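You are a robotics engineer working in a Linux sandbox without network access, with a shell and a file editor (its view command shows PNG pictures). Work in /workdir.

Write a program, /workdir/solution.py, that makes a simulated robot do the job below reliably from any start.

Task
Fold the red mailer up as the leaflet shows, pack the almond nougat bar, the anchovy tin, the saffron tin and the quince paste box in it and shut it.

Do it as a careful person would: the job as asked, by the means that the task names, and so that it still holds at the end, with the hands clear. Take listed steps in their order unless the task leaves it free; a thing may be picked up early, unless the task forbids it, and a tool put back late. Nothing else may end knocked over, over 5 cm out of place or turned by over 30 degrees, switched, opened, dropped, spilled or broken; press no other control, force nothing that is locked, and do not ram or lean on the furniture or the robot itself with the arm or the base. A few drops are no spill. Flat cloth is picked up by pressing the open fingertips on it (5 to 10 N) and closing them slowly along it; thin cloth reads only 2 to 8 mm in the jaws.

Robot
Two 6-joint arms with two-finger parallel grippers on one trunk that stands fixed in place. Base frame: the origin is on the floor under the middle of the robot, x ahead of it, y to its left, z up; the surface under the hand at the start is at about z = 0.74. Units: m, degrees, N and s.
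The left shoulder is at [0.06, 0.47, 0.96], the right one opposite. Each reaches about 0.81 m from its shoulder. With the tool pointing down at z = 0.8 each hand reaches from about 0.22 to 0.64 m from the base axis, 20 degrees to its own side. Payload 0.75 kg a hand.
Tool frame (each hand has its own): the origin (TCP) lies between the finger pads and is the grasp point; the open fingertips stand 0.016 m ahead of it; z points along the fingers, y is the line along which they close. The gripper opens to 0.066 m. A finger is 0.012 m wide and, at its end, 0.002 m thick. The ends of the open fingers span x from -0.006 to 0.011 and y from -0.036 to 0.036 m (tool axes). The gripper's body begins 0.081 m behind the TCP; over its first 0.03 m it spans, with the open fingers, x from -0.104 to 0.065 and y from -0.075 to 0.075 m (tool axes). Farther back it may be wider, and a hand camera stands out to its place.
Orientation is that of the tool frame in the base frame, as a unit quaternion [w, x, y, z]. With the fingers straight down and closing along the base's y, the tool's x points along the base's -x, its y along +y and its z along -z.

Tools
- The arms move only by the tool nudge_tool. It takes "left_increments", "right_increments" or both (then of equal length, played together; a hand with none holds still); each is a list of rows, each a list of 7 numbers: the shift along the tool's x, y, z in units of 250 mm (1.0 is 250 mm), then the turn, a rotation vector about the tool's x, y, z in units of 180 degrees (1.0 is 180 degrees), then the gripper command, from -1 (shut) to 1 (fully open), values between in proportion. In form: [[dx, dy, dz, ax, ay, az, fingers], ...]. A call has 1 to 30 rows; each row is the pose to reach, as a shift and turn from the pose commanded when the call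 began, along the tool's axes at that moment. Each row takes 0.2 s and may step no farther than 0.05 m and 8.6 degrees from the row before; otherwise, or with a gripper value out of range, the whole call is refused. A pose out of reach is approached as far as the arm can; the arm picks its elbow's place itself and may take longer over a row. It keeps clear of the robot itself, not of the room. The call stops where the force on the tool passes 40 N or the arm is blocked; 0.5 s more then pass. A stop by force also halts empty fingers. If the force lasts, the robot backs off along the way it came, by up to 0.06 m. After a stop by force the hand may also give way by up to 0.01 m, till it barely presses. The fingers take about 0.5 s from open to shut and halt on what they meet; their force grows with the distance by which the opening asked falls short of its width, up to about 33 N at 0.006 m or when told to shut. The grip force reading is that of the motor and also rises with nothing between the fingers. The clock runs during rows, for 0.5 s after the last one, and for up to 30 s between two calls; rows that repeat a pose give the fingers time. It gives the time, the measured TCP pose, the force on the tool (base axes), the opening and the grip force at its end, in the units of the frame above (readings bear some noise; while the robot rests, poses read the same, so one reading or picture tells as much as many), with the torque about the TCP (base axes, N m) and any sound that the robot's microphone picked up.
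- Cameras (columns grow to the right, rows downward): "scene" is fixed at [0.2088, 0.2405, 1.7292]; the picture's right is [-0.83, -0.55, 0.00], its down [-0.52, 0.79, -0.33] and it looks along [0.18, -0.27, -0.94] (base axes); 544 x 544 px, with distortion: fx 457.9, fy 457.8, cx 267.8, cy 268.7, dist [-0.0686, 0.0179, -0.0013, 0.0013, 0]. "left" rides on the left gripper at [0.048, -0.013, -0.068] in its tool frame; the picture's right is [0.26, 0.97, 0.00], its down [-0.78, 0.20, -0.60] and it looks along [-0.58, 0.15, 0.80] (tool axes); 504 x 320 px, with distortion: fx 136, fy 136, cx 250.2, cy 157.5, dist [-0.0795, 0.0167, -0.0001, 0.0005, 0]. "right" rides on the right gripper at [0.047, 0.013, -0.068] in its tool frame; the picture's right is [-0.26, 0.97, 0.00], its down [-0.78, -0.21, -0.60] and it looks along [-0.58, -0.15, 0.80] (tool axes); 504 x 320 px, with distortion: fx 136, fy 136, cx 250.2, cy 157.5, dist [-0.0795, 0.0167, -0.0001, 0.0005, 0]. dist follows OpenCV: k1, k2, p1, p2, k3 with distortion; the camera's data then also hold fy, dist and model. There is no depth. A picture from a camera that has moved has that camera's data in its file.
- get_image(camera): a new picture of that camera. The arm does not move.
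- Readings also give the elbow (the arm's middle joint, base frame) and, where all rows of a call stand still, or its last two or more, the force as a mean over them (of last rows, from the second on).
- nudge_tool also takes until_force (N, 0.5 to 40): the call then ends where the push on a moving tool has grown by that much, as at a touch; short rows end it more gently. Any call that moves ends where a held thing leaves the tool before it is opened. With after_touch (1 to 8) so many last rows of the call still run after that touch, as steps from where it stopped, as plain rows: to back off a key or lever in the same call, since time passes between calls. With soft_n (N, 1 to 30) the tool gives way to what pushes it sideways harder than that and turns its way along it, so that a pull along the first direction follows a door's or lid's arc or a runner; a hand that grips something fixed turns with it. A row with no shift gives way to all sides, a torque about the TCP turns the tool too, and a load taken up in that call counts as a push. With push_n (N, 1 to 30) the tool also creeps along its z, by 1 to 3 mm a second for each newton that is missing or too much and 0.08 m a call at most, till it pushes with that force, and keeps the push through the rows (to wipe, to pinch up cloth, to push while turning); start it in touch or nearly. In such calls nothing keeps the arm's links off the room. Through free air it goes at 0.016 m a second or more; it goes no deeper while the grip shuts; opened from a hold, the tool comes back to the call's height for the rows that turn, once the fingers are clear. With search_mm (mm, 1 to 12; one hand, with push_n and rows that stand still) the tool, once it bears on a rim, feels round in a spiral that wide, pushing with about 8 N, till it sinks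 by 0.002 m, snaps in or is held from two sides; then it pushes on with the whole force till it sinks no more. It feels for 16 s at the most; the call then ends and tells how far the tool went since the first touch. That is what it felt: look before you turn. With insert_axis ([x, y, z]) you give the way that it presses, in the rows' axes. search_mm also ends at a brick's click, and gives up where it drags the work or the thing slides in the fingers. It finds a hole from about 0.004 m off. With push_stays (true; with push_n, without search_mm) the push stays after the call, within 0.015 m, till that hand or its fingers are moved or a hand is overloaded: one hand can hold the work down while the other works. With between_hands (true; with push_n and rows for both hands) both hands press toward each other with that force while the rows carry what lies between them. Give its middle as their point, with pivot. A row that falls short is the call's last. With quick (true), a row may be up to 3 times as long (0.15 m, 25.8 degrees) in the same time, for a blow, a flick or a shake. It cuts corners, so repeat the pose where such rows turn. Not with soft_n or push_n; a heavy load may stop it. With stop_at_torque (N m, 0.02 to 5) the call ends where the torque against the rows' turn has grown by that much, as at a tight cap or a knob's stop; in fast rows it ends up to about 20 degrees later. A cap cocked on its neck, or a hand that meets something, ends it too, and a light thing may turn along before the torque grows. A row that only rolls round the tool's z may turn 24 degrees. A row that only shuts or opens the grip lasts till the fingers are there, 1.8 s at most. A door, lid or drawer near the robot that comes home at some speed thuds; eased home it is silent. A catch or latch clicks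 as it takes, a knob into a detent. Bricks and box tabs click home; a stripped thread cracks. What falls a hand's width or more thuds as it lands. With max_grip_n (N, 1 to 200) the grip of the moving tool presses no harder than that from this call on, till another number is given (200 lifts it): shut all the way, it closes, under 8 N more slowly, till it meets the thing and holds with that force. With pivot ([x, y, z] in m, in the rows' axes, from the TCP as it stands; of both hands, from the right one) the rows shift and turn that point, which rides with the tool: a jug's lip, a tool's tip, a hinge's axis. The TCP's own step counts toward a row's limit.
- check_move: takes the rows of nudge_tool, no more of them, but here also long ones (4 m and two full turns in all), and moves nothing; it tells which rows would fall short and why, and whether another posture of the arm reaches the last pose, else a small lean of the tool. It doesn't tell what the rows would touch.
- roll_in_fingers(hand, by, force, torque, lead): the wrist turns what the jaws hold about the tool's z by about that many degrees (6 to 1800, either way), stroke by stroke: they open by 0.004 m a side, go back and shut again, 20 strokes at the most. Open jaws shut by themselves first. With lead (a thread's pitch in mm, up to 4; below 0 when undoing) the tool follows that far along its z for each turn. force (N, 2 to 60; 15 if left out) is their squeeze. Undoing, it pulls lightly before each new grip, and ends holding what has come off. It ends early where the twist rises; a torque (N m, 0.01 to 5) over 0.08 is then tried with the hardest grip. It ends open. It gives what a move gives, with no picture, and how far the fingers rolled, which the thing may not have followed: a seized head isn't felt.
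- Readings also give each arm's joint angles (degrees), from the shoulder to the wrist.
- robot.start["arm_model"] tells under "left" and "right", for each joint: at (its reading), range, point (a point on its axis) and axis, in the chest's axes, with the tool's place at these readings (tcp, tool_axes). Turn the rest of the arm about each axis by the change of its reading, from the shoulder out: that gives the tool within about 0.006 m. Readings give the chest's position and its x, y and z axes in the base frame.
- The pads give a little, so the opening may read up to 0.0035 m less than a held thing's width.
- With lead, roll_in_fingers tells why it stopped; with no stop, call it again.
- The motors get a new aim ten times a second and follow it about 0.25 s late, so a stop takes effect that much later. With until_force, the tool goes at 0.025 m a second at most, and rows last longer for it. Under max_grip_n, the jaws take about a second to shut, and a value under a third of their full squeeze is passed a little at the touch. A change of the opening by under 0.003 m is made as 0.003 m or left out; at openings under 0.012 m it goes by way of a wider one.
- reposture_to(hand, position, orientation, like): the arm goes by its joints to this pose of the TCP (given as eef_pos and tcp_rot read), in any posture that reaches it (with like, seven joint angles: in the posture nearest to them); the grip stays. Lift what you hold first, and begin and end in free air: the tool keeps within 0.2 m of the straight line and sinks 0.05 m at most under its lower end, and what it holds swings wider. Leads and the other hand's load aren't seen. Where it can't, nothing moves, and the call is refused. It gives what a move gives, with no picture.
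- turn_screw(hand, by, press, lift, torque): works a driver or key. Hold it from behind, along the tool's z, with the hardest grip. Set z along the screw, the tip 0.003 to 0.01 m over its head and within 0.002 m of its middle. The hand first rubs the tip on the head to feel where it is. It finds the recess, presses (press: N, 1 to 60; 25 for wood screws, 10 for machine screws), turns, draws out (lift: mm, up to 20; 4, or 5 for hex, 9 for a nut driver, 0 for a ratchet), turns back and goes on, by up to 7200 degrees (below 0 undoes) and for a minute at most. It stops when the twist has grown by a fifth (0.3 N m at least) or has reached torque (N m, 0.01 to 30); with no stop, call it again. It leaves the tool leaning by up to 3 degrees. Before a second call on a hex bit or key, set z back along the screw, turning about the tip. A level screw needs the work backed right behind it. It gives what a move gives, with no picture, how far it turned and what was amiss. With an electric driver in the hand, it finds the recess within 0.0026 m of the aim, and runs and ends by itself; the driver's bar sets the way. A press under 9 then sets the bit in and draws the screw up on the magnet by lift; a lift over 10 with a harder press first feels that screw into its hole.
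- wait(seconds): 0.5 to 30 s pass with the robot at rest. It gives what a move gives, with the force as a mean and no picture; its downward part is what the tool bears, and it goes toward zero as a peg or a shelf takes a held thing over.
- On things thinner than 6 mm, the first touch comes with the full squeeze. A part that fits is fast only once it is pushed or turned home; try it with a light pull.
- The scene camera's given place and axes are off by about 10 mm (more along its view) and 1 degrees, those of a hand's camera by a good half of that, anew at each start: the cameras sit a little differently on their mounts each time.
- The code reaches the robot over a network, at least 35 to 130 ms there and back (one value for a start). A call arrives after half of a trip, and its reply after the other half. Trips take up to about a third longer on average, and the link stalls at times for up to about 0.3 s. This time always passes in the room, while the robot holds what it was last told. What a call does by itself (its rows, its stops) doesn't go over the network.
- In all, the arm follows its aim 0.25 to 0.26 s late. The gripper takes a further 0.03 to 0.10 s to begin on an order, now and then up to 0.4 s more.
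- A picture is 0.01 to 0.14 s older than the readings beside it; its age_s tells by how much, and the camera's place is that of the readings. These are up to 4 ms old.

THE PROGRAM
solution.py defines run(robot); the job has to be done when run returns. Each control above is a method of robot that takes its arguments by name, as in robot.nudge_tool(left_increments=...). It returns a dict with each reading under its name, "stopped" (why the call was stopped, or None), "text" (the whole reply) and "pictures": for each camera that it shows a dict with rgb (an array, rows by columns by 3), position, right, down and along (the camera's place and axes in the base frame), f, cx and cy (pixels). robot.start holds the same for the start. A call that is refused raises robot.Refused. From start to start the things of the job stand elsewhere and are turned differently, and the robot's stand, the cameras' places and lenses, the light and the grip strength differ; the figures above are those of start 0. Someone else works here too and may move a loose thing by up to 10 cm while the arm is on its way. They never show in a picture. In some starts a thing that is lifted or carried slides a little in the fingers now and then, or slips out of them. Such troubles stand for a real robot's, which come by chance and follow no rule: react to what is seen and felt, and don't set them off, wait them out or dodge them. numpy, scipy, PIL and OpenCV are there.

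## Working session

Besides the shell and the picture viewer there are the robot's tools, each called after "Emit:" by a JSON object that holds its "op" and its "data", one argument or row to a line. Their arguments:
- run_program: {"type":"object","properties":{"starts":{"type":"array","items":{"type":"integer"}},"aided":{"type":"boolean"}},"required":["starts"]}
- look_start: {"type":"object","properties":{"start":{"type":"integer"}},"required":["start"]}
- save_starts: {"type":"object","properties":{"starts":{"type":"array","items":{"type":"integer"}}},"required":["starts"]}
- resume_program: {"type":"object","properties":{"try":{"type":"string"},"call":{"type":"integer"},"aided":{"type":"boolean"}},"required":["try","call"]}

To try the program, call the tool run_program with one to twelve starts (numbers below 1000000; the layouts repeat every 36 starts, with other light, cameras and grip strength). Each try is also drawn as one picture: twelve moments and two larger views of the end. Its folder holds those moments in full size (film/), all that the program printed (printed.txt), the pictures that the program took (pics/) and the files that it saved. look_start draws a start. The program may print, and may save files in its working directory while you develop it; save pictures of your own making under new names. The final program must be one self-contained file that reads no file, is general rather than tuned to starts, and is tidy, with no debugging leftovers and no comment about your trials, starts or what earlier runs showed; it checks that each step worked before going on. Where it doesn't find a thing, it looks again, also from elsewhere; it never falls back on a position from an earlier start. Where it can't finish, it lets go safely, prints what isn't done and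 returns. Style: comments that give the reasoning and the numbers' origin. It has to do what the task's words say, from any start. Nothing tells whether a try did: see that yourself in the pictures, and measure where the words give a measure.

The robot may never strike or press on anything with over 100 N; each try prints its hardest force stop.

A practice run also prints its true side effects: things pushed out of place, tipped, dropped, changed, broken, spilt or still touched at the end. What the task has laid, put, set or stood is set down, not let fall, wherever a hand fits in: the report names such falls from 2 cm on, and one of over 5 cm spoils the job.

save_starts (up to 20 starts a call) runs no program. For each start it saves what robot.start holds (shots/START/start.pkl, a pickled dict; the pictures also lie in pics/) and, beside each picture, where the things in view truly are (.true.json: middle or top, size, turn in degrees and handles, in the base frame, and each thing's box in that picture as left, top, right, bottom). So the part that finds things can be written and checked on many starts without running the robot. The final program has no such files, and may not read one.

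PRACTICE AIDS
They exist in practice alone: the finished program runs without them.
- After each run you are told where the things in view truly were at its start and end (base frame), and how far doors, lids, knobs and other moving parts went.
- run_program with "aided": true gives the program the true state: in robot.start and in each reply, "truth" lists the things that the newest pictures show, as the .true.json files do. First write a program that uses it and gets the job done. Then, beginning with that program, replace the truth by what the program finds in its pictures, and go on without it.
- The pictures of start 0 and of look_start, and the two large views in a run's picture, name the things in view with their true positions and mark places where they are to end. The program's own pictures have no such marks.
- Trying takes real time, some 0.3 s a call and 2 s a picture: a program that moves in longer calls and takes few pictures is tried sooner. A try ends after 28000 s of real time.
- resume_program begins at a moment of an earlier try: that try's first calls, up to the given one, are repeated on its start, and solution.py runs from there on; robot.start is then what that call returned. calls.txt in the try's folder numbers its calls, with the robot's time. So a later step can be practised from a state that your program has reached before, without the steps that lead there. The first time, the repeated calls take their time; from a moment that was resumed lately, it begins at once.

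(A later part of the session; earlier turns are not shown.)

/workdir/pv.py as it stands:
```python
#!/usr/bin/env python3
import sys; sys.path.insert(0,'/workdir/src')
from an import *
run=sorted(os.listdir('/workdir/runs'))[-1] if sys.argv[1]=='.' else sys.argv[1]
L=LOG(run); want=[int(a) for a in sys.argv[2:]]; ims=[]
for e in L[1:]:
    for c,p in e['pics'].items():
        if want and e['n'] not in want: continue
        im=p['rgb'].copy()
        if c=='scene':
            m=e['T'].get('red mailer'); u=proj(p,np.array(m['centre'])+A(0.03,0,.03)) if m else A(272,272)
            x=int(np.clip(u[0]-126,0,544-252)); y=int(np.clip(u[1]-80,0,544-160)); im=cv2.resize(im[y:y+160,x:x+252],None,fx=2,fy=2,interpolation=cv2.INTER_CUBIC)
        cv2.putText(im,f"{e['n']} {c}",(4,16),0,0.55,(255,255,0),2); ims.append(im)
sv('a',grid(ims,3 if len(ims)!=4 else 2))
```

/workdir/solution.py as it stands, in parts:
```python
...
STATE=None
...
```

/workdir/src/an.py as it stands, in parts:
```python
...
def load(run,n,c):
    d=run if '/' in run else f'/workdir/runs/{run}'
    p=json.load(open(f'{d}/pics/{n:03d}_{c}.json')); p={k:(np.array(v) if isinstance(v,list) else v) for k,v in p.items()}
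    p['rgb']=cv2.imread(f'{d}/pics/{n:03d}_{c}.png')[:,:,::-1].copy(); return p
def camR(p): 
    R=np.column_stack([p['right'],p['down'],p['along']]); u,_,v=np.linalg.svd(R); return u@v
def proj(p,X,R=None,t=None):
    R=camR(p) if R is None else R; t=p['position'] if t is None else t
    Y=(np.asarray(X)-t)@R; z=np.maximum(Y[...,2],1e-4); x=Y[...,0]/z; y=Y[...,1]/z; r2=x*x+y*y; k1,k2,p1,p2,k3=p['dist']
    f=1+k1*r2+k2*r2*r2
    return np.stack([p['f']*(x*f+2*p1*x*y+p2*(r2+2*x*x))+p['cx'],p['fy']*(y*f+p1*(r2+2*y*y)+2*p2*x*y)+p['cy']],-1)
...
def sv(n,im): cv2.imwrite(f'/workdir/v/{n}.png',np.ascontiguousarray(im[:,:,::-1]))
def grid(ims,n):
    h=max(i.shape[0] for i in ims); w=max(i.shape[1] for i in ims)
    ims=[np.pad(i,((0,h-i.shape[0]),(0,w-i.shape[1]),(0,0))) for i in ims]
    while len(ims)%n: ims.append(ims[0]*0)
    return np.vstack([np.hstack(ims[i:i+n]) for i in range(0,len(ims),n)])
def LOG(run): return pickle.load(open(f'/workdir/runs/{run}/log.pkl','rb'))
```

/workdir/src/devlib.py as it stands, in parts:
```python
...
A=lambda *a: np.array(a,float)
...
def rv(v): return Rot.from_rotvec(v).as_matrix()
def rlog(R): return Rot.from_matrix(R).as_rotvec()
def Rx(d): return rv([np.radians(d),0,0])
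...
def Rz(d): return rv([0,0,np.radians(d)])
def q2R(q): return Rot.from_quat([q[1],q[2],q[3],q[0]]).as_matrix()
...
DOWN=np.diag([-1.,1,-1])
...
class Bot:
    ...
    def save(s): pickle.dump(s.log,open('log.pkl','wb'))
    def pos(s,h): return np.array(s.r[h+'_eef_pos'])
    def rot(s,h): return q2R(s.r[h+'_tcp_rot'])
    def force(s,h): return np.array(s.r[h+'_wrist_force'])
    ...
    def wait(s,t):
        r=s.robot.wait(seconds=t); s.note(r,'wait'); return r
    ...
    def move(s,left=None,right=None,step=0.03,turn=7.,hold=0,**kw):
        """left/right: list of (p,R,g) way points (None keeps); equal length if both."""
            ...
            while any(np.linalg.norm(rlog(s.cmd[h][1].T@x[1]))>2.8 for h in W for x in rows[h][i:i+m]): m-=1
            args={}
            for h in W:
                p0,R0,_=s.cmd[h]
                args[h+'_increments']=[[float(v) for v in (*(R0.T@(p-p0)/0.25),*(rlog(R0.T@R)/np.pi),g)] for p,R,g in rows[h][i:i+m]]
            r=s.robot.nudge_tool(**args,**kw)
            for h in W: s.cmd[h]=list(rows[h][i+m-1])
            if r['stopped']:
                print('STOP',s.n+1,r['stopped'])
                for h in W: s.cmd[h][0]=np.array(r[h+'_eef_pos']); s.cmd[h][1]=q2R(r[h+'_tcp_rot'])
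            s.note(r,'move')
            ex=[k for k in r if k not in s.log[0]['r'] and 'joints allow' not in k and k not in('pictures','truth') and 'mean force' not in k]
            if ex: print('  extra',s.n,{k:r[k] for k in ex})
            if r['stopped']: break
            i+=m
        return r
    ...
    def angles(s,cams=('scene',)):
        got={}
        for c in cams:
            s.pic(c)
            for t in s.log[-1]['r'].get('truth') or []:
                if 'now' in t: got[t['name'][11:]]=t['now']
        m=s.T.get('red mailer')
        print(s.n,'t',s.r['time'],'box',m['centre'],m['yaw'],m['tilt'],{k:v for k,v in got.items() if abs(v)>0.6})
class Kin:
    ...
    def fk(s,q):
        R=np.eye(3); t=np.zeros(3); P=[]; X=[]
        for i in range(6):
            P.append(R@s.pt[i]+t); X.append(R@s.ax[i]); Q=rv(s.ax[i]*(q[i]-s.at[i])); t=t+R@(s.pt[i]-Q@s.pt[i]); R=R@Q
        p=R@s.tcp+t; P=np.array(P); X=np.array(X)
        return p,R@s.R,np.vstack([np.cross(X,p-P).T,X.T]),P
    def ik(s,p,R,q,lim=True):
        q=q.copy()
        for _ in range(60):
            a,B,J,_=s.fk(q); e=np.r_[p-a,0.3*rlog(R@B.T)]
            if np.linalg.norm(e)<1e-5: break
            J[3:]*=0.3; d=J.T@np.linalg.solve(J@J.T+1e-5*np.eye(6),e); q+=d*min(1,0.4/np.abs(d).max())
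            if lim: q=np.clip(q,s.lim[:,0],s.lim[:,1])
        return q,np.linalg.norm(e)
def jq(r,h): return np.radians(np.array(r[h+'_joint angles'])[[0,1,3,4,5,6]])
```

```bash
cd /workdir; python3 - <<'E'
import sys; sys.path.insert(0,'/workdir/src')
from vis0 import *
out=pickle.load(open('/workdir/v/cal5.pkl','rb')); L=LOG('004_start5')
for h in ('left','right'):
    K=Kin(L[0]['r'],h); D=[o for o in out if o[0]==h]
    def model(x,o):
        _,r,p,R,t=o; q=jq(r,h); p0,R0,J,P=K.fk(q); pt=np.array(r[h+'_eef_pos']); Rt=q2R(r[h+'_tcp_rot'])
        lever=lambda i: -np.cross(J[3:,i],(P[2]+P[4]+p0)/3-P[i] if i==1 else (P[4]+p0)/2-P[i] if i==2 else p0-P[i])[2]
        dq=x[:6]+A(0,x[12]*(lever(1)-.3),x[13]*(lever(2)-.25),0,x[14]*lever(4),0)
        p1,R1,_,_=K.fk(q+dq); dR=R1@R0.T; pt1=pt+p1-p0; Rt1=dR@Rt
        cp=Rt.T@(p['position']-pt)+x[6:9]; cR=rv(x[9:12])@Rt.T@camR(p)
        return Rt1@cR,pt1+Rt1@cp,pt1,Rt1
    def res(x,show=False):
        e=[]
        for o in D:
            R,t,pt1,Rt1=model(x,o); dR=o[3]@R.T; tip=pt1+Rt1[:,2]*.016; d=o[4]+dR@(tip-t)-tip-A(x[15],x[16],0)
            e+=list(d/.001)+list(rlog(dR)/.005)
            if show: print((d*1e3).round(1),np.degrees(rlog(dR)).round(2), 'true tip - read',((tip-np.array(o[1][h+'_eef_pos'])-q2R(o[1][h+'_tcp_rot'])[:,2]*.016)*1e3).round(1))
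        return np.r_[e,x[:6]/.04,x[6:9]/.006,x[9:12]/.012,x[12:15]/.05,x[15:]/.0005]
    x=least_squares(res,np.zeros(17)).x; res(x,True)
    print(h,'joints',np.degrees(x[:6]).round(2),'cam',(x[6:9]*1e3).round(1),np.degrees(x[9:12]).round(2),'sag',x[12:])
ims=[]
for s in range(12):
    S=pickle.load(open(f'shots/{s}/start.pkl','rb'))
    for h in ('left','right'):
        p=S['pictures'][h]; Rt=q2R(S[h+'_tcp_rot']); pt=np.array(S[h+'_eef_pos'])
        if s<4: print(s,h,Rt.T@(p['position']-pt),Rt.T@p['along'],p['f'],p['cx'],p['cy'],p['dist'],p['rgb'].shape)
        im=cv2.resize(p['rgb'][90:190,170:340],None,fx=2,fy=2,interpolation=cv2.INTER_CUBIC)
        for y in (-.033,.033):
            for xx in (-.006,.006):
                u=(proj(p,pt+Rt@A(xx,y,.016))-[170,90]+.5)*2-.5; cv2.circle(im,(int(u[0]),int(u[1])),2,(0,255,0),-1)
        ims.append(im)
sv('a',grid(ims,4))
E
```

```text
[-1.2  1.  -0. ] [-0.01 -0.23  0.17] true tip - read [-2.  -2.9 -1. ]
[-0.7 -0.2  0. ] [ 0.15 -0.09  0.25] true tip - read [-4.3 -5.4  2.6]
[ 0.2  0.8 -0.2] [ 0.02 -0.36  0.16] true tip - read [-3.  -2.4 -1. ]
[-0.3 -0.7 -0.7] [-0.19 -0.05 -0.08] true tip - read [-2.3 -1.1 -0. ]
[-0.7  1.3 -0.4] [-0.24 -0.27 -0.03] true tip - read [-3.4 -2.7  2.2]
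[-0.8  0.3  0.2] [-0.15  0.11 -0.13] true tip - read [-3.2 -3.5  2.4]
[-0.3 -0.2  0.5] [0.19 0.01 0.06] true tip - read [-2.4 -1.2  0.9]
[ 0.   0.1 -0.2] [-0.1  -0.08 -0.06] true tip - read [-2.1 -2.3  1.2]
[-0.4 -1.   0.3] [-0.06 -0.08 -0.08] true tip - read [-3.7  0.3 -0.2]
[ 0.4 -1.8  0.7] [0.12 0.26 0.29] true tip - read [-2.2 -3.6  2.3]
[ 1.3 -0.7  0.3] [-0.11  0.22  0.02] true tip - read [-2.3 -2.1  1. ]
[-0.3 -0.6 -0.6] [-0.06  0.13 -0.03] true tip - read [-1.4 -0.8 -0.2]
[ 0.   0.5 -0.7] [-0.12  0.13 -0.09] true tip - read [-2.2 -0.8 -0.4]
[0.2 1.8 0.1] [-0.01  0.03  0.07] true tip - read [-2.3 -2.1 -0. ]
left joints [ 0.73 -0.58  0.56 -0.96 -0.78  0.6 ] cam [10.2  3.1 -5.7] [ 0.34 -0.39 -0.13] sag [ 0.0175  0.0081  0.0093 -0.0006  0.0001]
[0.8 0.8 0.5] [-0.13  0.1  -0.06] true tip - read [ 0.4 -2.8 -0.2]
[0.5 0.8 1.1] [-0.36 -0.03  0.05] true tip - read [-2.7 -4.3 -4.8]
[ 1.3 -1.9  0.9] [0.38 0.13 0.08] true tip - read [ 0.6 -0.1 -2.5]
[0.1 1.1 0.5] [-0.15  0.01  0.04] true tip - read [-0.5 -3.  -2.8]
[ 1.7 -1.7 -2.3] [-0.32 -0.58  0.42] true tip - read [0.4 5.9 5.7]
[ 0.9 -0.3 -1.5] [ 0.07 -0.01  0.06] true tip - read [-0.8  5.   6.4]
[ 0.5 -0.8 -0.8] [0.18 0.04 0.13] true tip - read [0.8 0.3 2.6]
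[-1.1  0.8 -0.9] [-0.16  0.08  0.  ] true tip - read [-1.4  0.2 -0.2]
[-1.2  1.6  0.9] [-0.25  0.09 -0.41] true tip - read [-4.5  0.9 -4.6]
[-1.4  1.   0.3] [-0.07  0.21 -0.23] true tip - read [-4.2  2.  -3.7]
[ 0.7 -0.   0.9] [-0.04 -0.02  0.14] true tip - read [ 0.9 -2.8 -1.4]
[0.5 0.1 0.6] [-0.09  0.1   0.01] true tip - read [ 0.9 -2.  -0.1]
[-0.5 -0.2  0.2] [ 0.11 -0.12  0.21] true tip - read [-1.2 -2.7  2.1]
[1.1 1.  0.2] [-0.31 -0.28  0.02] true tip - read [ 1. -3. -2.]
right joints [ 1.03  1.1  -0.92 -3.08  1.39 -0.75] cam [-6.8 -6.9  8.7] [-0.09 -0.43 -0.02] sag [-0.0445 -0.0132  0.0031  0.001   0.0006]
0 left [ 0.0476 -0.0135 -0.0678] [-0.5777  0.1525  0.8018] 136.0 250.2 157.5 [-0.0795  0.0167 -0.0001  0.0005  0.    ] (320, 504, 3)
0 right [ 0.0478  0.013  -0.0681] [-0.5778 -0.1522  0.8018] 136.0 250.2 157.5 [-0.0795  0.0167 -0.0001  0.0005  0.    ] (320, 504, 3)
1 left [ 0.047  -0.0118 -0.0678] [-0.5762  0.1525  0.803 ] 136.0 250.2 157.5 [-0.0795  0.0167 -0.0001  0.0005  0.    ] (320, 504, 3)
1 right [ 0.0475  0.0122 -0.0678] [-0.5771 -0.1536  0.8021] 136.0 250.2 157.5 [-0.0795  0.0167 -0.0001  0.0005  0.    ] (320, 504, 3)
2 left [ 0.0484 -0.0138 -0.0678] [-0.577   0.1529  0.8023] 136.0 250.2 157.5 [-0.0795  0.0167 -0.0001  0.0005  0.    ] (320, 504, 3)
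2 right [ 0.0474  0.0134 -0.0681] [-0.5769 -0.1522  0.8025] 136.0 250.2 157.5 [-0.0795  0.0167 -0.0001  0.0005  0.    ] (320, 504, 3)
3 left [ 0.0479 -0.0114 -0.0677] [-0.577   0.1523  0.8025] 136.0 250.2 157.5 [-0.0795  0.0167 -0.0001  0.0005  0.    ] (320, 504, 3)
3 right [ 0.0471  0.0122 -0.0683] [-0.5771 -0.1524  0.8023] 136.0 250.2 157.5 [-0.0795  0.0167 -0.0001  0.0005  0.    ] (320, 504, 3)
```

View /workdir/v/a.png

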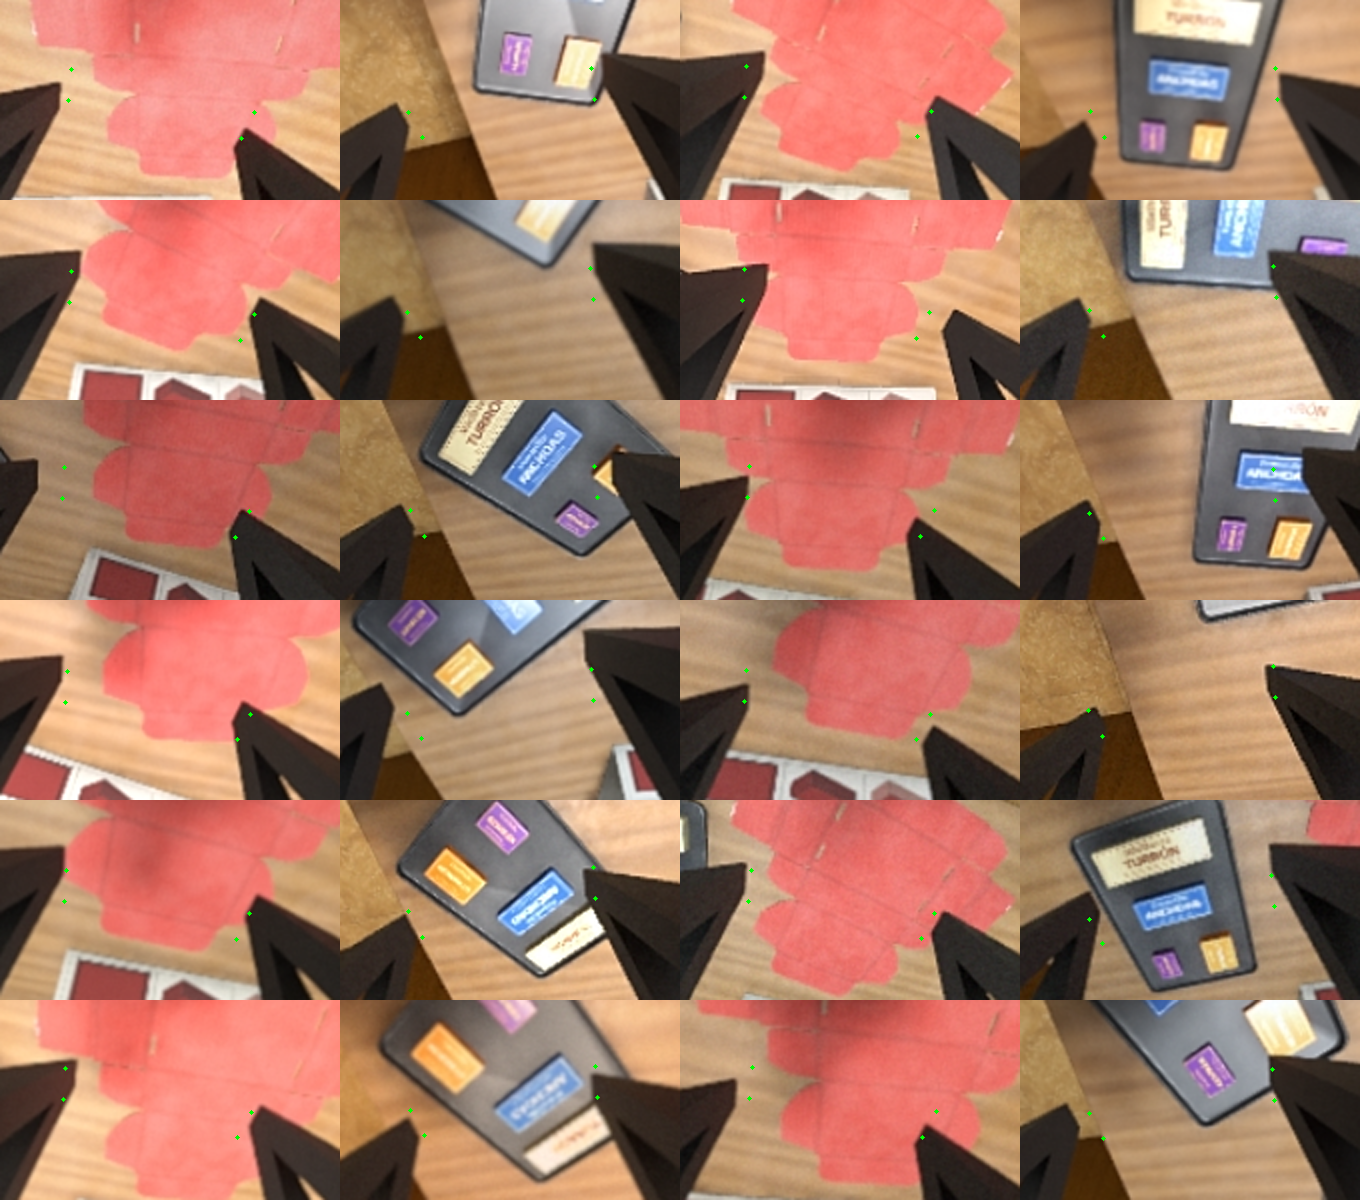

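```bash
cd /workdir
cat > src/dev2.py <<'E'
CAL={5:{'left':(A(0.73,-0.58,0.56,-0.96,-0.78,0.6),A(.0175,.0081,.0093),A(10.2,3.1,-5.7),A(.34,-.39,-.13)),'right':(A(1.03,1.1,-0.92,-3.08,1.39,-0.75),A(-.0445,-.0132,.0031),A(-6.8,-6.9,8.7),A(-.09,-.43,-.02))}}
PLAY=np.radians(A(.3,.65,.5,.3,.2,.4)); BIAS=np.radians(A(0,0,-.2,-.2,0,0))
class Bot2(Bot):
    def setup(s,cal):
        s.K={h:Kin(START or s.robot.start,h) for h in s.cmd}; s.cal=cal; s.qd={}; s.ps={}
        for h in s.cmd:
            s.qd[h]=s.q(h); s.ps[h]=np.zeros(6)
            if STATE and 'qd' in STATE: s.qd[h]=STATE['qd'][h]; s.ps[h]=STATE['ps'][h]
    def note(s,r,kind,count=True):
        super().note(r,kind,count)
        if hasattr(s,'qd'): s.log[-1].update(qd=dict(s.qd),ps=dict(s.ps))
    def q(s,h): return s.K[h].ik(s.pos(h),s.rot(h),jq(s.r,h),False)[0]
    def off(s,h,q):
        p0,R0,J,P=s.K[h].fk(q); o,g=s.cal[h][:2]
        lever=lambda i,c: -np.cross(J[3:,i],c-P[i])[2]
        return np.radians(o)+A(0,g[0]*(lever(1,(P[2]+P[4]+p0)/3)-.3),g[1]*(lever(2,(P[4]+p0)/2)-.25),0,g[2]*lever(4,p0),0)
    def true(s,h,q=None):
        q=s.q(h) if q is None else q; return s.K[h].fk(q+s.off(h,q))[:2]
    def go(s,left=None,right=None,step=0.03,turn=7.,hold=1,ff=1.,**kw):
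        W={h:(w if isinstance(w,list) else [w]) for h,w in (('left',left),('right',right)) if w is not None}
        n=max(len(w) for w in W.values()); cur={h:[*s.true(h,s.qd[h]),s.cmd[h][2]] for h in W}; rows={h:[] for h in W}
        for i in range(n):
            nxt={}
            for h,w in W.items():
                wp=w[min(i,len(w)-1)]; nxt[h]=[cur[h][k] if wp[k] is None else wp[k] for k in range(3)]
            k=max(1,*[int(np.ceil(max(np.linalg.norm(nxt[h][0]-cur[h][0])/step,np.degrees(np.linalg.norm(rlog(cur[h][1].T@nxt[h][1])))/turn)-1e-9)) for h in W])
            for h in W:
                d=rlog(cur[h][1].T@nxt[h][1]); K=s.K[h]
                for j in range(1,k+1):
                    o=s.off(h,s.qd[h]); q,e=K.ik(cur[h][0]+(nxt[h][0]-cur[h][0])*j/k,cur[h][1]@rv(d*j/k),s.qd[h]+o,False); q=q-o
                    if e>1e-3 or (q<K.lim[:,0]+.01).any() or (q>K.lim[:,1]-.015).any(): print('UNREACH',h,np.degrees(q).round(0)); raise SystemExit
                    s.ps[h]=np.clip(s.ps[h]+(q-s.qd[h])/np.radians(.08),-1,1); s.qd[h]=q
                    rows[h].append((*K.fk(q+ff*(PLAY*s.ps[h]+BIAS))[:2],nxt[h][2]))
            cur=nxt
        r=s.move(**rows,step=.049,turn=8.5,hold=hold,**kw)
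        if r['stopped']:
            for h in W: s.qd[h]=s.q(h); s.ps[h]=np.zeros(6)
        return r
    def sh(s,h,tag='',pt=A(0,0,.016)):
        p,R=s.true(h); pd,Rd=s.true(h,s.qd[h]); t=p+R@pt
        print(s.n,tag,h[0],'tip',(s.M.T@(t-s.c)*1e3).round(1),'err',(s.M.T@(t-pd-Rd@pt)*1e3).round(1),'dq',np.degrees(s.q(h)-s.qd[h]).round(1),'F',(s.M.T@s.force(h)).round(0))
    def box(s):
        m=s.T['red mailer']; s.c=A(m['centre'][0],m['centre'][1],0.74)
        ps=[(np.array(t['pivot'])[:2],n) for n,t in s.T.items() if 'pivot' in t]
        s.M=Rz(m['yaw']+90)
    def W(s,x,y,z,R,g=None,pt=A(0,0,.016)):
        """way point: tool point pt at mailer coords (mm), R in mailer axes"""
        R=s.M@R; return (s.c+s.M@A(x,y,z)*1e-3-R@pt,R,g)
E
python3 - <<'E'
s=open('/workdir/src/devlib.py').read()
s=s.replace("and 'mean force' not in k]","and 'mean force' not in k and 'stop' not in k]").replace("r['stopped'])\n","r['stopped'][:70])\n",1)
open('/workdir/src/devlib.py','w').write(s)
E
cat > mk.py <<'E'
#!/usr/bin/env python3
"""mk.py exp/x.py [try call]: dev solution = devlib + experiment (+ saved state)"""
import sys,pickle,base64
src=open('/workdir/src/devlib.py').read()+open('/workdir/src/dev2.py').read()
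enc=lambda o:"pickle.loads(__import__('base64').b64decode(%r))"%base64.b64encode(pickle.dumps(o))
st='None'
if len(sys.argv)>2:
    L=pickle.load(open(f'/workdir/runs/{sys.argv[2]}/log.pkl','rb')); e=[x for x in L if x['n']==int(sys.argv[3])][-1]
    st=enc({k:v for k,v in e.items() if k not in('r','pics')})
S=pickle.load(open('/workdir/shots/5/start.pkl','rb')); S.pop('pictures')
src+='\nSTATE='+st+'\nSTART='+enc(S)+'\n'+open(sys.argv[1]).read()+'''
def run(robot):
    b=Bot2(robot,STATE); t0=time.time(); b.setup(CAL[5]); b.box()
    try: main(b)
    except SystemExit: pass
    finally: b.save(); print('real',round(time.time()-t0))
'''
open('/workdir/solution.py','w').write(src)
E
cat > exp/e4.py <<'E'
def main(b):
    RL=Rx(-25)@DOWN; FA=A(0,.033,.016)
    L=lambda x,y,z: b.W(x,y,z,RL,1,FA)
    b.go(left=L(85,158,30),right=b.W(0,-30,40,DOWN,-1),step=.04,turn=7.5); b.sh('left','',FA); b.sh('right')
    for z in (10,5,2,0,-2):
        b.go(left=L(85,158,z),right=b.W(0,-30,max(2*z-2,-6),DOWN,-1),step=.005); b.sh('left',z,FA); b.sh('right')
    b.angles(('left',))
    for y in (152,146):
        b.go(left=L(85,y,0),step=.003); b.sh('left',y,FA)
    b.angles(('left',))
    def arc(a,r): return L(85,95+r*np.cos(np.radians(a)),r*np.sin(np.radians(a)))
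    for aa in ((3,6,9,12,15),(20,25,30,35,40)):
        b.go(left=[arc(a,50) for a in aa],step=.01); b.sh('left',aa[-1],FA); b.angles(('left',))
E
python3 mk.py exp/e4.py
```

```text
(no output)
```

Emit:
{"op": "run_program", "data": {
  "starts": [5],
  "aided": true
}}

```text
start 5: the program ran to its end; ended at 17 s after 14 calls; force stops 1, the hardest at 40 N; side effects: none; picture: runs/007_start5/film.png
truly, at the start (base frame, m): red mailer middle [0.344, 0.061, 0.741], turned -80.0 degrees; almond nougat bar middle [0.395, -0.266, 0.752], turned 75.0 degrees; red mailer inside top [0.348, 0.061, 0.743], turned -80.0 degrees; anchovy tin middle [0.47, -0.287, 0.752], turned 75.0 degrees; saffron tin middle [0.555, -0.354, 0.752], turned 165.0 degrees; quince paste box middle [0.577, -0.273, 0.752], turned 165.0 degrees; red mailer back wall middle [0.431, 0.075, 0.741], turned to -0.0 degrees (shut 90.0, open 0.0); red mailer front wall middle [0.258, 0.046, 0.741], turned to 0.0 degrees (shut 90.0, open 0.0); red mailer right outer wall middle [0.365, -0.065, 0.741], turned to -0.0 degrees (shut 90.0, open 0.0); red mailer right back ear middle [0.45, -0.044, 0.741], turned to 0.0 degrees (shut 90.0, open 0.0); red mailer right front ear middle [0.279, -0.073, 0.741], turned to -0.0 degrees (shut 90.0, open 0.0); red mailer left outer wall middle [0.323, 0.186, 0.741], turned to -0.0 degrees (shut 90.0, open 0.0); black treats tray middle [0.489, -0.292, 0.746], turned 75.0 degrees; red mailer right wall top middle [0.371, -0.097, 0.741], turned to 0.0 degrees (shut 90.0, open 0.0); red mailer left back ear middle [0.41, 0.194, 0.741], turned to 0.0 degrees (shut 90.0, open 0.0); red mailer left front ear middle [0.239, 0.166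, 0.741], turned to -0.0 degrees (shut 90.0, open 0.0)
truly, at the end (base frame, m): red mailer middle [0.347, 0.06, 0.742], turned -82.0 degrees; almond nougat bar middle [0.395, -0.266, 0.752], turned 75.0 degrees; red mailer inside top [0.351, 0.06, 0.743], turned -82.0 degrees; anchovy tin middle [0.47, -0.287, 0.752], turned 75.0 degrees; saffron tin middle [0.555, -0.354, 0.752], turned 165.0 degrees; quince paste box middle [0.577, -0.273, 0.752], turned 165.0 degrees; red mailer left back ear middle [0.415, 0.192, 0.742], turned to -0.0 degrees (shut 90.0, open 0.0); red mailer back wall middle [0.434, 0.072, 0.742], turned to -0.0 degrees (shut 90.0, open 0.0); red mailer front wall middle [0.26, 0.047, 0.742], turned to 0.0 degrees (shut 90.0, open 0.0); red mailer left outer wall middle [0.328, 0.186, 0.742], turned to -0.0 degrees (shut 90.0, open 0.0); red mailer right outer wall middle [0.366, -0.067, 0.742], turned to 0.0 degrees (shut 90.0, open 0.0); red mailer left wall top middle [0.324, 0.218, 0.742], turned to 0.0 degrees (shut 90.0, open 0.0); red mailer left lid wing middle [0.505, 0.192, 0.742], turned to 0.0 degrees (shut 90.0, open 0.0); red mailer left inner wall middle [0.319, 0.249, 0.742], turned to 0.0 degrees (shut 90.0, open 0.0); red mailer right back ear middle [0.451, -0.048, 0.742], turned to 0.0 degrees (shut 90.0, open 0.0); red mailer right front ear middle [0.279, -0.073, 0.742], turned to 0.0 degrees (shut 90.0, open 0.0)
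truly, parts that move: red mailer back wall turns from 90 (shut) to 0 (open) degrees: -0 at the start, -0 to -0 on the way, -0 at the end; red mailer front wall turns from 90 (shut) to 0 (open) degrees: 0 at the start, 0 to 0 on the way, 0 at the end; red mailer right outer wall turns from 90 (shut) to 0 (open) degrees: -0 at the start, -0 to -0 on the way, 0 at the end; red mailer right back ear turns from 90 (shut) to 0 (open) degrees: 0 at the start, 0 to 0 on the way, 0 at the end; red mailer right front ear turns from 90 (shut) to 0 (open) degrees: -0 at the start, -0 to -0 on the way, 0 at the end; red mailer left outer wall turns from 90 (shut) to 0 (open) degrees: -0 at the start, -0 to -0 on the way, -0 at the end; red mailer right wall top turns from 90 (shut) to 0 (open) degrees: 0 at the start, 0 to 0 on the way, 0 at the end; red mailer left back ear turns from 90 (shut) to 0 (open) degrees: 0 at the start, 0 to 0 on the way, -0 at the end
1  l tip [ 83.8 156.5  30.6] err [-1.3 -1.5  0.6] dq [ 0.  -0.1  0.1  1.   0.1 -0.7] F [ 1. -3.  4.]
1  r tip [ -0.4 -31.7  35.2] err [-0.6 -1.9 -5.5] dq [ 0.3  0.8 -0.5 -0.9  0.5  0.5] F [-13. -14.   3.]
2 10 l tip [ 83.4 157.    9.4] err [-1.6 -1.  -0.6] dq [ 0.   0.1  0.1  0.9  0.1 -0.5] F [-0. -1.  5.]
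2  r tip [ -1.3 -30.8  11. ] err [-1.3 -0.8 -7. ] dq [ 0.2  0.8 -0.3 -0.5  0.   0.5] F [2. 2. 3.]
3 5 l tip [ 83.2 156.9   5. ] err [-1.8 -1.1 -0. ] dq [ 0.1 -0.   0.1  0.8  0.1 -0.4] F [ 1. -0.  4.]
3  r tip [ -1.4 -30.8   2.1] err [-1.4 -0.8 -5.9] dq [ 0.2  0.8 -0.4 -0.5  0.1  0.4] F [1. 1. 3.]
4 2 l tip [ 83.  157.3   3.2] err [-2.  -0.7  1.2] dq [-0.  -0.2  0.1  0.5  0.4 -0.1] F [-5.  4. 10.]
4  r tip [ -1.2 -30.7   1.8] err [-1.1 -0.7 -0.2] dq [ 0.3  0.2 -0.3 -0.6  0.6  0.5] F [-5. -4. 10.]
5 0 l tip [ 83.1 157.3   3.2] err [-1.9 -0.7  3.2] dq [-0.1 -0.5  0.1  0.   0.8  0.5] F [-7.  6. 14.]
5  r tip [ -1.  -30.5   1.8] err [-1.  -0.5  3.8] dq [ 0.3 -0.1 -0.5 -0.6  1.1  0.5] F [-9. -8. 14.]
6 -2 l tip [ 83.2 157.3   3. ] err [-1.8 -0.7  5. ] dq [-0.2 -0.7  0.1  0.2  1.   0.5] F [-10.   9.  19.]
6  r tip [  1.  -28.3   1.6] err [1.  1.7 7.6] dq [ 0.3  0.1 -1.6 -0.7  1.7  0.4] F [-12. -14.  15.]
7 t 9.9 box [0.346, 0.064, 0.741] -81.0 0 {}
8 152 l tip [ 82.9 157.3   2.9] err [-2.1  5.3  3. ] dq [-0.8 -0.7  0.7  0.2  1.1 -0.1] F [-15.  19.  20.]
STOP 9 stopped in row 4 (left hand): the force on the tool passed its limit a
9 146 l tip [ 83.3 156.2   3.1] err [0. 0. 0.] dq [0. 0. 0. 0. 0. 0.] F [ 0. -0.  2.]
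10 t 13.0 box [0.346, 0.064, 0.741] -81.0 0 {}
11 15 l tip [ 86.8 144.9  12. ] err [ 1.8  1.6 -0.9] dq [ 0.   0.1 -0.  -1.  -0.4  0.6] F [ 0.  2. -7.]
12 t 15.2 box [0.347, 0.06, 0.742] -82.0 0 {}
13 40 l tip [ 85.5 134.6  29.9] err [ 0.5  1.3 -2.2] dq [ 0.2  0.2  0.1 -1.  -0.5  0.7] F [-1.  2. -7.]
14 t 17.1 box [0.347, 0.06, 0.742] -82.0 0 {}
real 114
```

```bash
cd /workdir; python3 pv.py .
```

```text
(no output)
```

View /workdir/v/a.png

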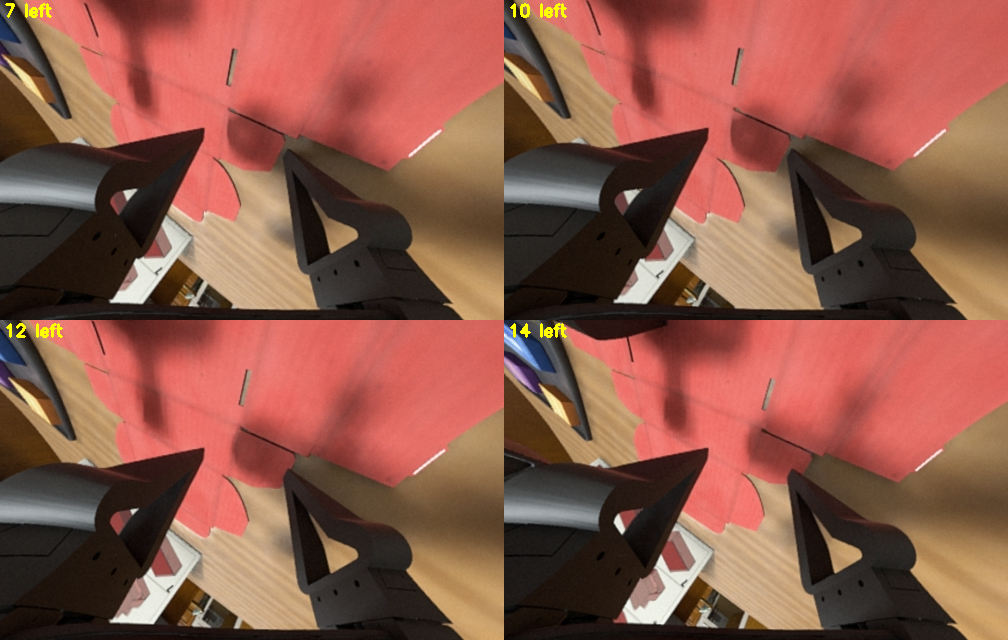

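```bash
cd /workdir; cat > exp/e5.py <<'E'
def main(b):
    b.c=A(.346,.064,.74); b.M=Rz(9)
    RL=Rx(-25)@DOWN; FA=A(0,.033,.016)
    L=lambda x,y,z: b.W(x,y,z,RL,1,FA)
    b.go(left=L(85,154,3.5),step=.003); b.sh('left','',FA)
    for y in (150,145):
        b.go(left=L(85,y,3.5),step=.002); b.sh('left',y,FA)
    b.angles(('left',))
    def arc(a,r): return L(85,95+r*np.cos(np.radians(a)),3.5+r*np.sin(np.radians(a)))
    for aa in ((2,4,6,8),(12,16,20),(25,30,35,40)):
        b.go(left=[arc(a,50) for a in aa],step=.01); b.sh('left',aa[-1],FA); b.angles(('left',))
E
python3 mk.py exp/e5.py 007_start5 7
```

```text
(no output)
```

Emit:
{"op": "resume_program", "data": {
  "try": "007_start5",
  "call": 7,
  "aided": true
}}

```text
start 5: the program ran to its end; ended at 20 s after 10 calls; force stops 0; side effects: parcel is still touched; parcel left back ear is still touched; picture: runs/008_start5/film.png
truly, at the start (base frame, m): red mailer middle [0.344, 0.061, 0.741], turned -80.0 degrees; almond nougat bar middle [0.395, -0.266, 0.752], turned 75.0 degrees; red mailer inside top [0.348, 0.061, 0.743], turned -80.0 degrees; anchovy tin middle [0.47, -0.287, 0.752], turned 75.0 degrees; saffron tin middle [0.555, -0.354, 0.752], turned 165.0 degrees; quince paste box middle [0.577, -0.273, 0.752], turned 165.0 degrees; red mailer back wall middle [0.431, 0.075, 0.741], turned to -0.0 degrees (shut 90.0, open 0.0); red mailer front wall middle [0.258, 0.046, 0.741], turned to 0.0 degrees (shut 90.0, open 0.0); red mailer right outer wall middle [0.365, -0.065, 0.741], turned to -0.0 degrees (shut 90.0, open 0.0); red mailer right back ear middle [0.45, -0.044, 0.741], turned to 0.0 degrees (shut 90.0, open 0.0); red mailer right front ear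 middle [0.279, -0.073, 0.741], turned to -0.0 degrees (shut 90.0, open 0.0); red mailer left outer wall middle [0.323, 0.186, 0.741], turned to -0.0 degrees (shut 90.0, open 0.0); black treats tray middle [0.489, -0.292, 0.746], turned 75.0 degrees; red mailer right wall top middle [0.371, -0.097, 0.741], turned to 0.0 degrees (shut 90.0, open 0.0); red mailer left back ear middle [0.41, 0.194, 0.741], turned to 0.0 degrees (shut 90.0, open 0.0); red mailer left front ear middle [0.239, 0.166, 0.741], turned to -0.0 degrees (shut 90.0, open 0.0)
truly, at the end (base frame, m): red mailer middle [0.348, 0.063, 0.741], turned -82.0 degrees; almond nougat bar middle [0.395, -0.266, 0.752], turned 75.0 degrees; red mailer inside top [0.352, 0.064, 0.743], turned -82.0 degrees; anchovy tin middle [0.47, -0.287, 0.752], turned 75.0 degrees; saffron tin middle [0.555, -0.354, 0.752], turned 165.0 degrees; quince paste box middle [0.577, -0.273, 0.752], turned 165.0 degrees; red mailer left back ear middle [0.416, 0.192, 0.756], turned to 32.8 degrees (shut 90.0, open 0.0); red mailer back wall middle [0.435, 0.076, 0.741], turned to -0.0 degrees (shut 90.0, open 0.0); red mailer front wall middle [0.261, 0.05, 0.742], turned to 0.0 degrees (shut 90.0, open 0.0); red mailer right outer wall middle [0.367, -0.063, 0.742], turned to 0.0 degrees (shut 90.0, open 0.0); red mailer left outer wall middle [0.329, 0.189, 0.742], turned to 0.0 degrees (shut 90.0, open 0.0); red mailer left lid wing middle [0.506, 0.196, 0.742], turned to 0.0 degrees (shut 90.0, open 0.0); red mailer left wall top middle [0.324, 0.222, 0.742], turned to 0.0 degrees (shut 90.0, open 0.0); red mailer right back ear middle [0.451, -0.044, 0.742], turned to 0.0 degrees (shut 90.0, open 0.0); red mailer right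 front ear middle [0.28, -0.069, 0.742], turned to 0.0 degrees (shut 90.0, open 0.0); red mailer left inner wall middle [0.32, 0.253, 0.742], turned to 0.0 degrees (shut 90.0, open 0.0)
truly, parts that move: red mailer back wall turns from 90 (shut) to 0 (open) degrees: -0 at the start, -0 to -0 on the way, -0 at the end; red mailer front wall turns from 90 (shut) to 0 (open) degrees: 0 at the start, 0 to 0 on the way, 0 at the end; red mailer right outer wall turns from 90 (shut) to 0 (open) degrees: -0 at the start, -0 to -0 on the way, 0 at the end; red mailer right back ear turns from 90 (shut) to 0 (open) degrees: 0 at the start, 0 to 0 on the way, 0 at the end; red mailer right front ear turns from 90 (shut) to 0 (open) degrees: -0 at the start, -0 to -0 on the way, 0 at the end; red mailer left outer wall turns from 90 (shut) to 0 (open) degrees: -0 at the start, -0 to -0 on the way, 0 at the end; red mailer right wall top turns from 90 (shut) to 0 (open) degrees: 0 at the start, 0 to 0 on the way, 0 at the end; red mailer left back ear turns from 90 (shut) to 0 (open) degrees: 0 at the start, 0 to 32.8 on the way, 32.8 at the end
8  l tip [ 84.6 151.6   6.9] err [-0.4 -2.4  3.4] dq [-0.  -0.4 -0.   0.8  0.4 -0.6] F [-7.  4.  0.]
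9 150 l tip [ 84.8 151.3   5. ] err [-0.2  1.3  1.5] dq [-0.4 -0.1 -0.2 -0.4  1.   0.3] F [-10.  11.   9.]
10 145 l tip [ 87.2 150.    4.6] err [2.2 5.  1.1] dq [-0.9 -0.1 -0.1 -0.4  1.   0.1] F [-9. 13. 10.]
11 t 14.3 box [0.347, 0.064, 0.741] -81.0 0 {}
12 8 l tip [ 88.7 148.7   8.5] err [ 3.7  4.2 -1.9] dq [-0.9  0.3 -0.1  0.5  0.2 -1. ] F [ 4.  2. -6.]
13 t 16.1 box [0.348, 0.063, 0.741] -82.0 0 {'left back ear': 3.7}
14 20 l tip [ 88.9 146.6  19.8] err [ 3.9  4.6 -0.8] dq [-1.   0.1  0.1  0.7  0.1 -1.3] F [ 1.  5. -8.]
15 t 17.7 box [0.348, 0.063, 0.741] -82.0 0 {'left back ear': 15.5}
16 40 l tip [ 88.6 139.5  34.4] err [ 3.6  6.2 -1.2] dq [-1.1  0.   0.3  0.7  0.2 -1.2] F [-2.  6. -6.]
17 t 19.4 box [0.348, 0.063, 0.741] -82.0 0 {'left back ear': 32.8}
real 78
```

```bash
cd /workdir; python3 pv.py .; ls runs
```

```text
003_start5
004_start5
005_start5
006_start5
007_start5
008_start5
```

View /workdir/v/a.png

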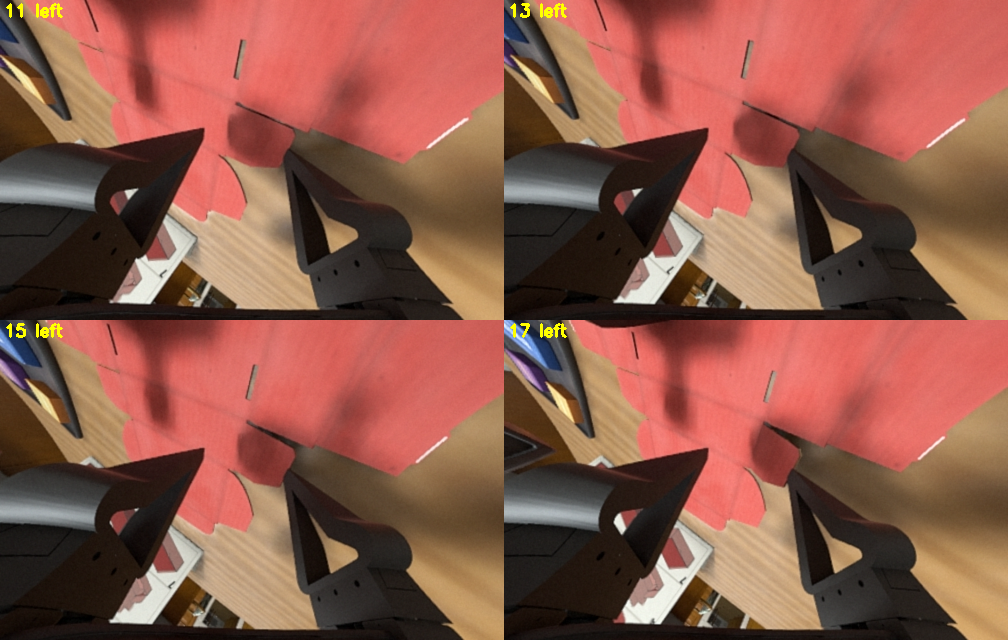

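```bash
cd /workdir
cat > exp/e6.py <<'E'
def main(b):
    b.c=A(.348,.063,.74); b.M=Rz(8)
    RL=Rx(-25)@DOWN; FA=A(0,.033,.016)
    L=lambda x,y,z: b.W(x,y,z,RL,1,FA)
    def arc(a,r,o=0): a=np.radians(a); return L(85,95+r*np.cos(a)+o*np.sin(a),3.5+r*np.sin(a)-o*np.cos(a))
    b.go(left=[arc(50,48),arc(60,44),arc(70,42)],step=.01); b.angles(('left',))
    for top in (90,120,150,175):
        b.go(left=[arc(a,42,2) for a in np.arange(70,top+1,5)],step=.01); b.sh('left',top,FA); b.angles(('left',))
        b.go(left=[arc(a,42,2) for a in np.arange(top,19,-10)],step=.01); b.angles(('left',))
        if top==175: b.wait(10); b.angles(('left',))
        else: b.go(left=[arc(a,42,2) for a in np.arange(20,71,10)],step=.01)
E
python3 mk.py exp/e6.py 008_start5 17
```

```text
(no output)
```

Emit:
{"op": "resume_program", "data": {
  "try": "008_start5",
  "call": 17,
  "aided": true
}}

```text
start 5: the program ran to its end; ended at 67 s after 23 calls; force stops 0; side effects: parcel is still touched; picture: runs/009_start5/film.png
truly, at the start (base frame, m): red mailer middle [0.344, 0.061, 0.741], turned -80.0 degrees; almond nougat bar middle [0.395, -0.266, 0.752], turned 75.0 degrees; red mailer inside top [0.348, 0.061, 0.743], turned -80.0 degrees; anchovy tin middle [0.47, -0.287, 0.752], turned 75.0 degrees; saffron tin middle [0.555, -0.354, 0.752], turned 165.0 degrees; quince paste box middle [0.577, -0.273, 0.752], turned 165.0 degrees; red mailer back wall middle [0.431, 0.075, 0.741], turned to -0.0 degrees (shut 90.0, open 0.0); red mailer front wall middle [0.258, 0.046, 0.741], turned to 0.0 degrees (shut 90.0, open 0.0); red mailer right outer wall middle [0.365, -0.065, 0.741], turned to -0.0 degrees (shut 90.0, open 0.0); red mailer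 right back ear middle [0.45, -0.044, 0.741], turned to 0.0 degrees (shut 90.0, open 0.0); red mailer right front ear middle [0.279, -0.073, 0.741], turned to -0.0 degrees (shut 90.0, open 0.0); red mailer left outer wall middle [0.323, 0.186, 0.741], turned to -0.0 degrees (shut 90.0, open 0.0); black treats tray middle [0.489, -0.292, 0.746], turned 75.0 degrees; red mailer right wall top middle [0.371, -0.097, 0.741], turned to 0.0 degrees (shut 90.0, open 0.0); red mailer left back ear middle [0.41, 0.194, 0.741], turned to 0.0 degrees (shut 90.0, open 0.0); red mailer left front ear middle [0.239, 0.166, 0.741], turned to -0.0 degrees (shut 90.0, open 0.0)
truly, at the end (base frame, m): red mailer middle [0.348, 0.064, 0.741], turned -82.0 degrees; almond nougat bar middle [0.395, -0.266, 0.752], turned 75.0 degrees; red mailer inside top [0.352, 0.064, 0.743], turned -82.0 degrees; anchovy tin middle [0.47, -0.287, 0.752], turned 75.0 degrees; saffron tin middle [0.555, -0.354, 0.752], turned 165.0 degrees; quince paste box middle [0.577, -0.273, 0.752], turned 165.0 degrees; red mailer left back ear middle [0.417, 0.196, 0.747], turned to 11.1 degrees (shut 90.0, open 0.0); red mailer back wall middle [0.436, 0.077, 0.741], turned to 0.0 degrees (shut 90.0, open 0.0); red mailer front wall middle [0.262, 0.051, 0.742], turned to 0.0 degrees (shut 90.0, open 0.0); red mailer left outer wall middle [0.33, 0.19, 0.741], turned to -0.0 degrees (shut 90.0, open 0.0); red mailer right outer wall middle [0.367, -0.062, 0.742], turned to 0.0 degrees (shut 90.0, open 0.0); red mailer left lid wing middle [0.507, 0.196, 0.742], turned to 0.0 degrees (shut 90.0, open 0.0); red mailer left wall top middle [0.325, 0.222, 0.741], turned to 0.0 degrees (shut 90.0, open 0.0);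 red mailer right back ear middle [0.452, -0.043, 0.742], turned to 0.0 degrees (shut 90.0, open 0.0); red mailer right front ear middle [0.28, -0.068, 0.742], turned to 0.0 degrees (shut 90.0, open 0.0); red mailer left inner wall middle [0.321, 0.253, 0.742], turned to -0.0 degrees (shut 90.0, open 0.0)
truly, parts that move: red mailer back wall turns from 90 (shut) to 0 (open) degrees: -0 at the start, -0 to -0 on the way, 0 at the end; red mailer front wall turns from 90 (shut) to 0 (open) degrees: 0 at the start, 0 to 0 on the way, 0 at the end; red mailer right outer wall turns from 90 (shut) to 0 (open) degrees: -0 at the start, -0 to -0 on the way, 0 at the end; red mailer right back ear turns from 90 (shut) to 0 (open) degrees: 0 at the start, 0 to 0 on the way, 0 at the end; red mailer right front ear turns from 90 (shut) to 0 (open) degrees: -0 at the start, -0 to -0 on the way, 0 at the end; red mailer left outer wall turns from 90 (shut) to 0 (open) degrees: -0 at the start, -0 to -0 on the way, -0 at the end; red mailer right wall top turns from 90 (shut) to 0 (open) degrees: 0 at the start, 0 to 0 on the way, -0 at the end; red mailer left back ear turns from 90 (shut) to 0 (open) degrees: 0 at the start, 0 to 32.8 on the way, 11.1 at the end
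19 t 21.2 box [0.348, 0.063, 0.741] -82.0 0 {'left back ear': 11.1}
20 90 l tip [83.8 96.8 45.1] err [-1.1 -0.2 -0.4] dq [-0.  -0.1  0.3  0.8 -0.1 -0.8] F [-8.  8.  2.]
21 t 23.1 box [0.348, 0.063, 0.741] -82.0 0 {'left back ear': 11.1}
23 t 25.7 box [0.348, 0.063, 0.741] -82.0 0 {'left back ear': 11.1}
25 120 l tip [83.7 75.2 40.3] err [-1.2 -0.5 -0.5] dq [ 0.  -0.   0.2  0.6 -0.1 -0.8] F [-8.  9.  3.]
26 t 30.9 box [0.348, 0.063, 0.741] -82.0 0 {'left back ear': 11.1}
28 t 34.1 box [0.348, 0.064, 0.741] -82.0 0 {'left back ear': 11.1}
30 150 l tip [84.2 58.3 26.5] err [-0.8 -1.3  0.3] dq [ 0.1 -0.   0.1  0.4 -0.1 -0.2] F [-8.  9.  3.]
31 t 40.4 box [0.348, 0.064, 0.741] -82.0 0 {'left back ear': 11.1}
33 t 44.2 box [0.348, 0.064, 0.741] -82.0 0 {'left back ear': 11.1}
35 175 l tip [89.8 49.  18.9] err [ 4.8 -4.3  9.7] dq [-0.3 -0.8 -0.5  0.8  0.3 -0.9] F [-8. 12. 12.]
36 t 51.7 box [0.348, 0.064, 0.741] -82.0 0 {'left back ear': 11.1}
38 t 55.8 box [0.348, 0.064, 0.741] -82.0 0 {'left back ear': 11.1}
40 t 66.6 box [0.348, 0.064, 0.741] -82.0 0 {'left back ear': 11.1}
real 302
```

```bash
cd /workdir; cat > exp/e6.py <<'E'
def main(b):
    b.c=A(.348,.063,.74); b.M=Rz(8)
    RL=Rx(-25)@DOWN; FA=A(0,.033,.016)
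    L=lambda x,y,z: b.W(x,y,z,RL,1,FA)
    def arc(a,r,o=0): a=np.radians(a); return L(85,95+r*np.cos(a)+o*np.sin(a),3.5+r*np.sin(a)-o*np.cos(a))
    b.go(left=[L(85,160,40),L(85,160,7),L(85,146,7),L(85,138,9),arc(20,40),arc(40,40),arc(60,40)],step=.015); b.angles(('left',))
    if b.T['red mailer left back ear']['now']<45: return
    for top in (90,120,150):
        b.go(left=[arc(a,40,2) for a in np.arange(60,top+1,10)],step=.02); b.sh('left',top,FA); b.angles(('left',))
        b.go(left=[arc(a,40,2) for a in np.arange(top,39,-20)],step=.02); b.angles(('left',))
    b.wait(8); b.angles(('left',))
E
python3 mk.py exp/e6.py 009_start5 19
```

```text
(no output)
```

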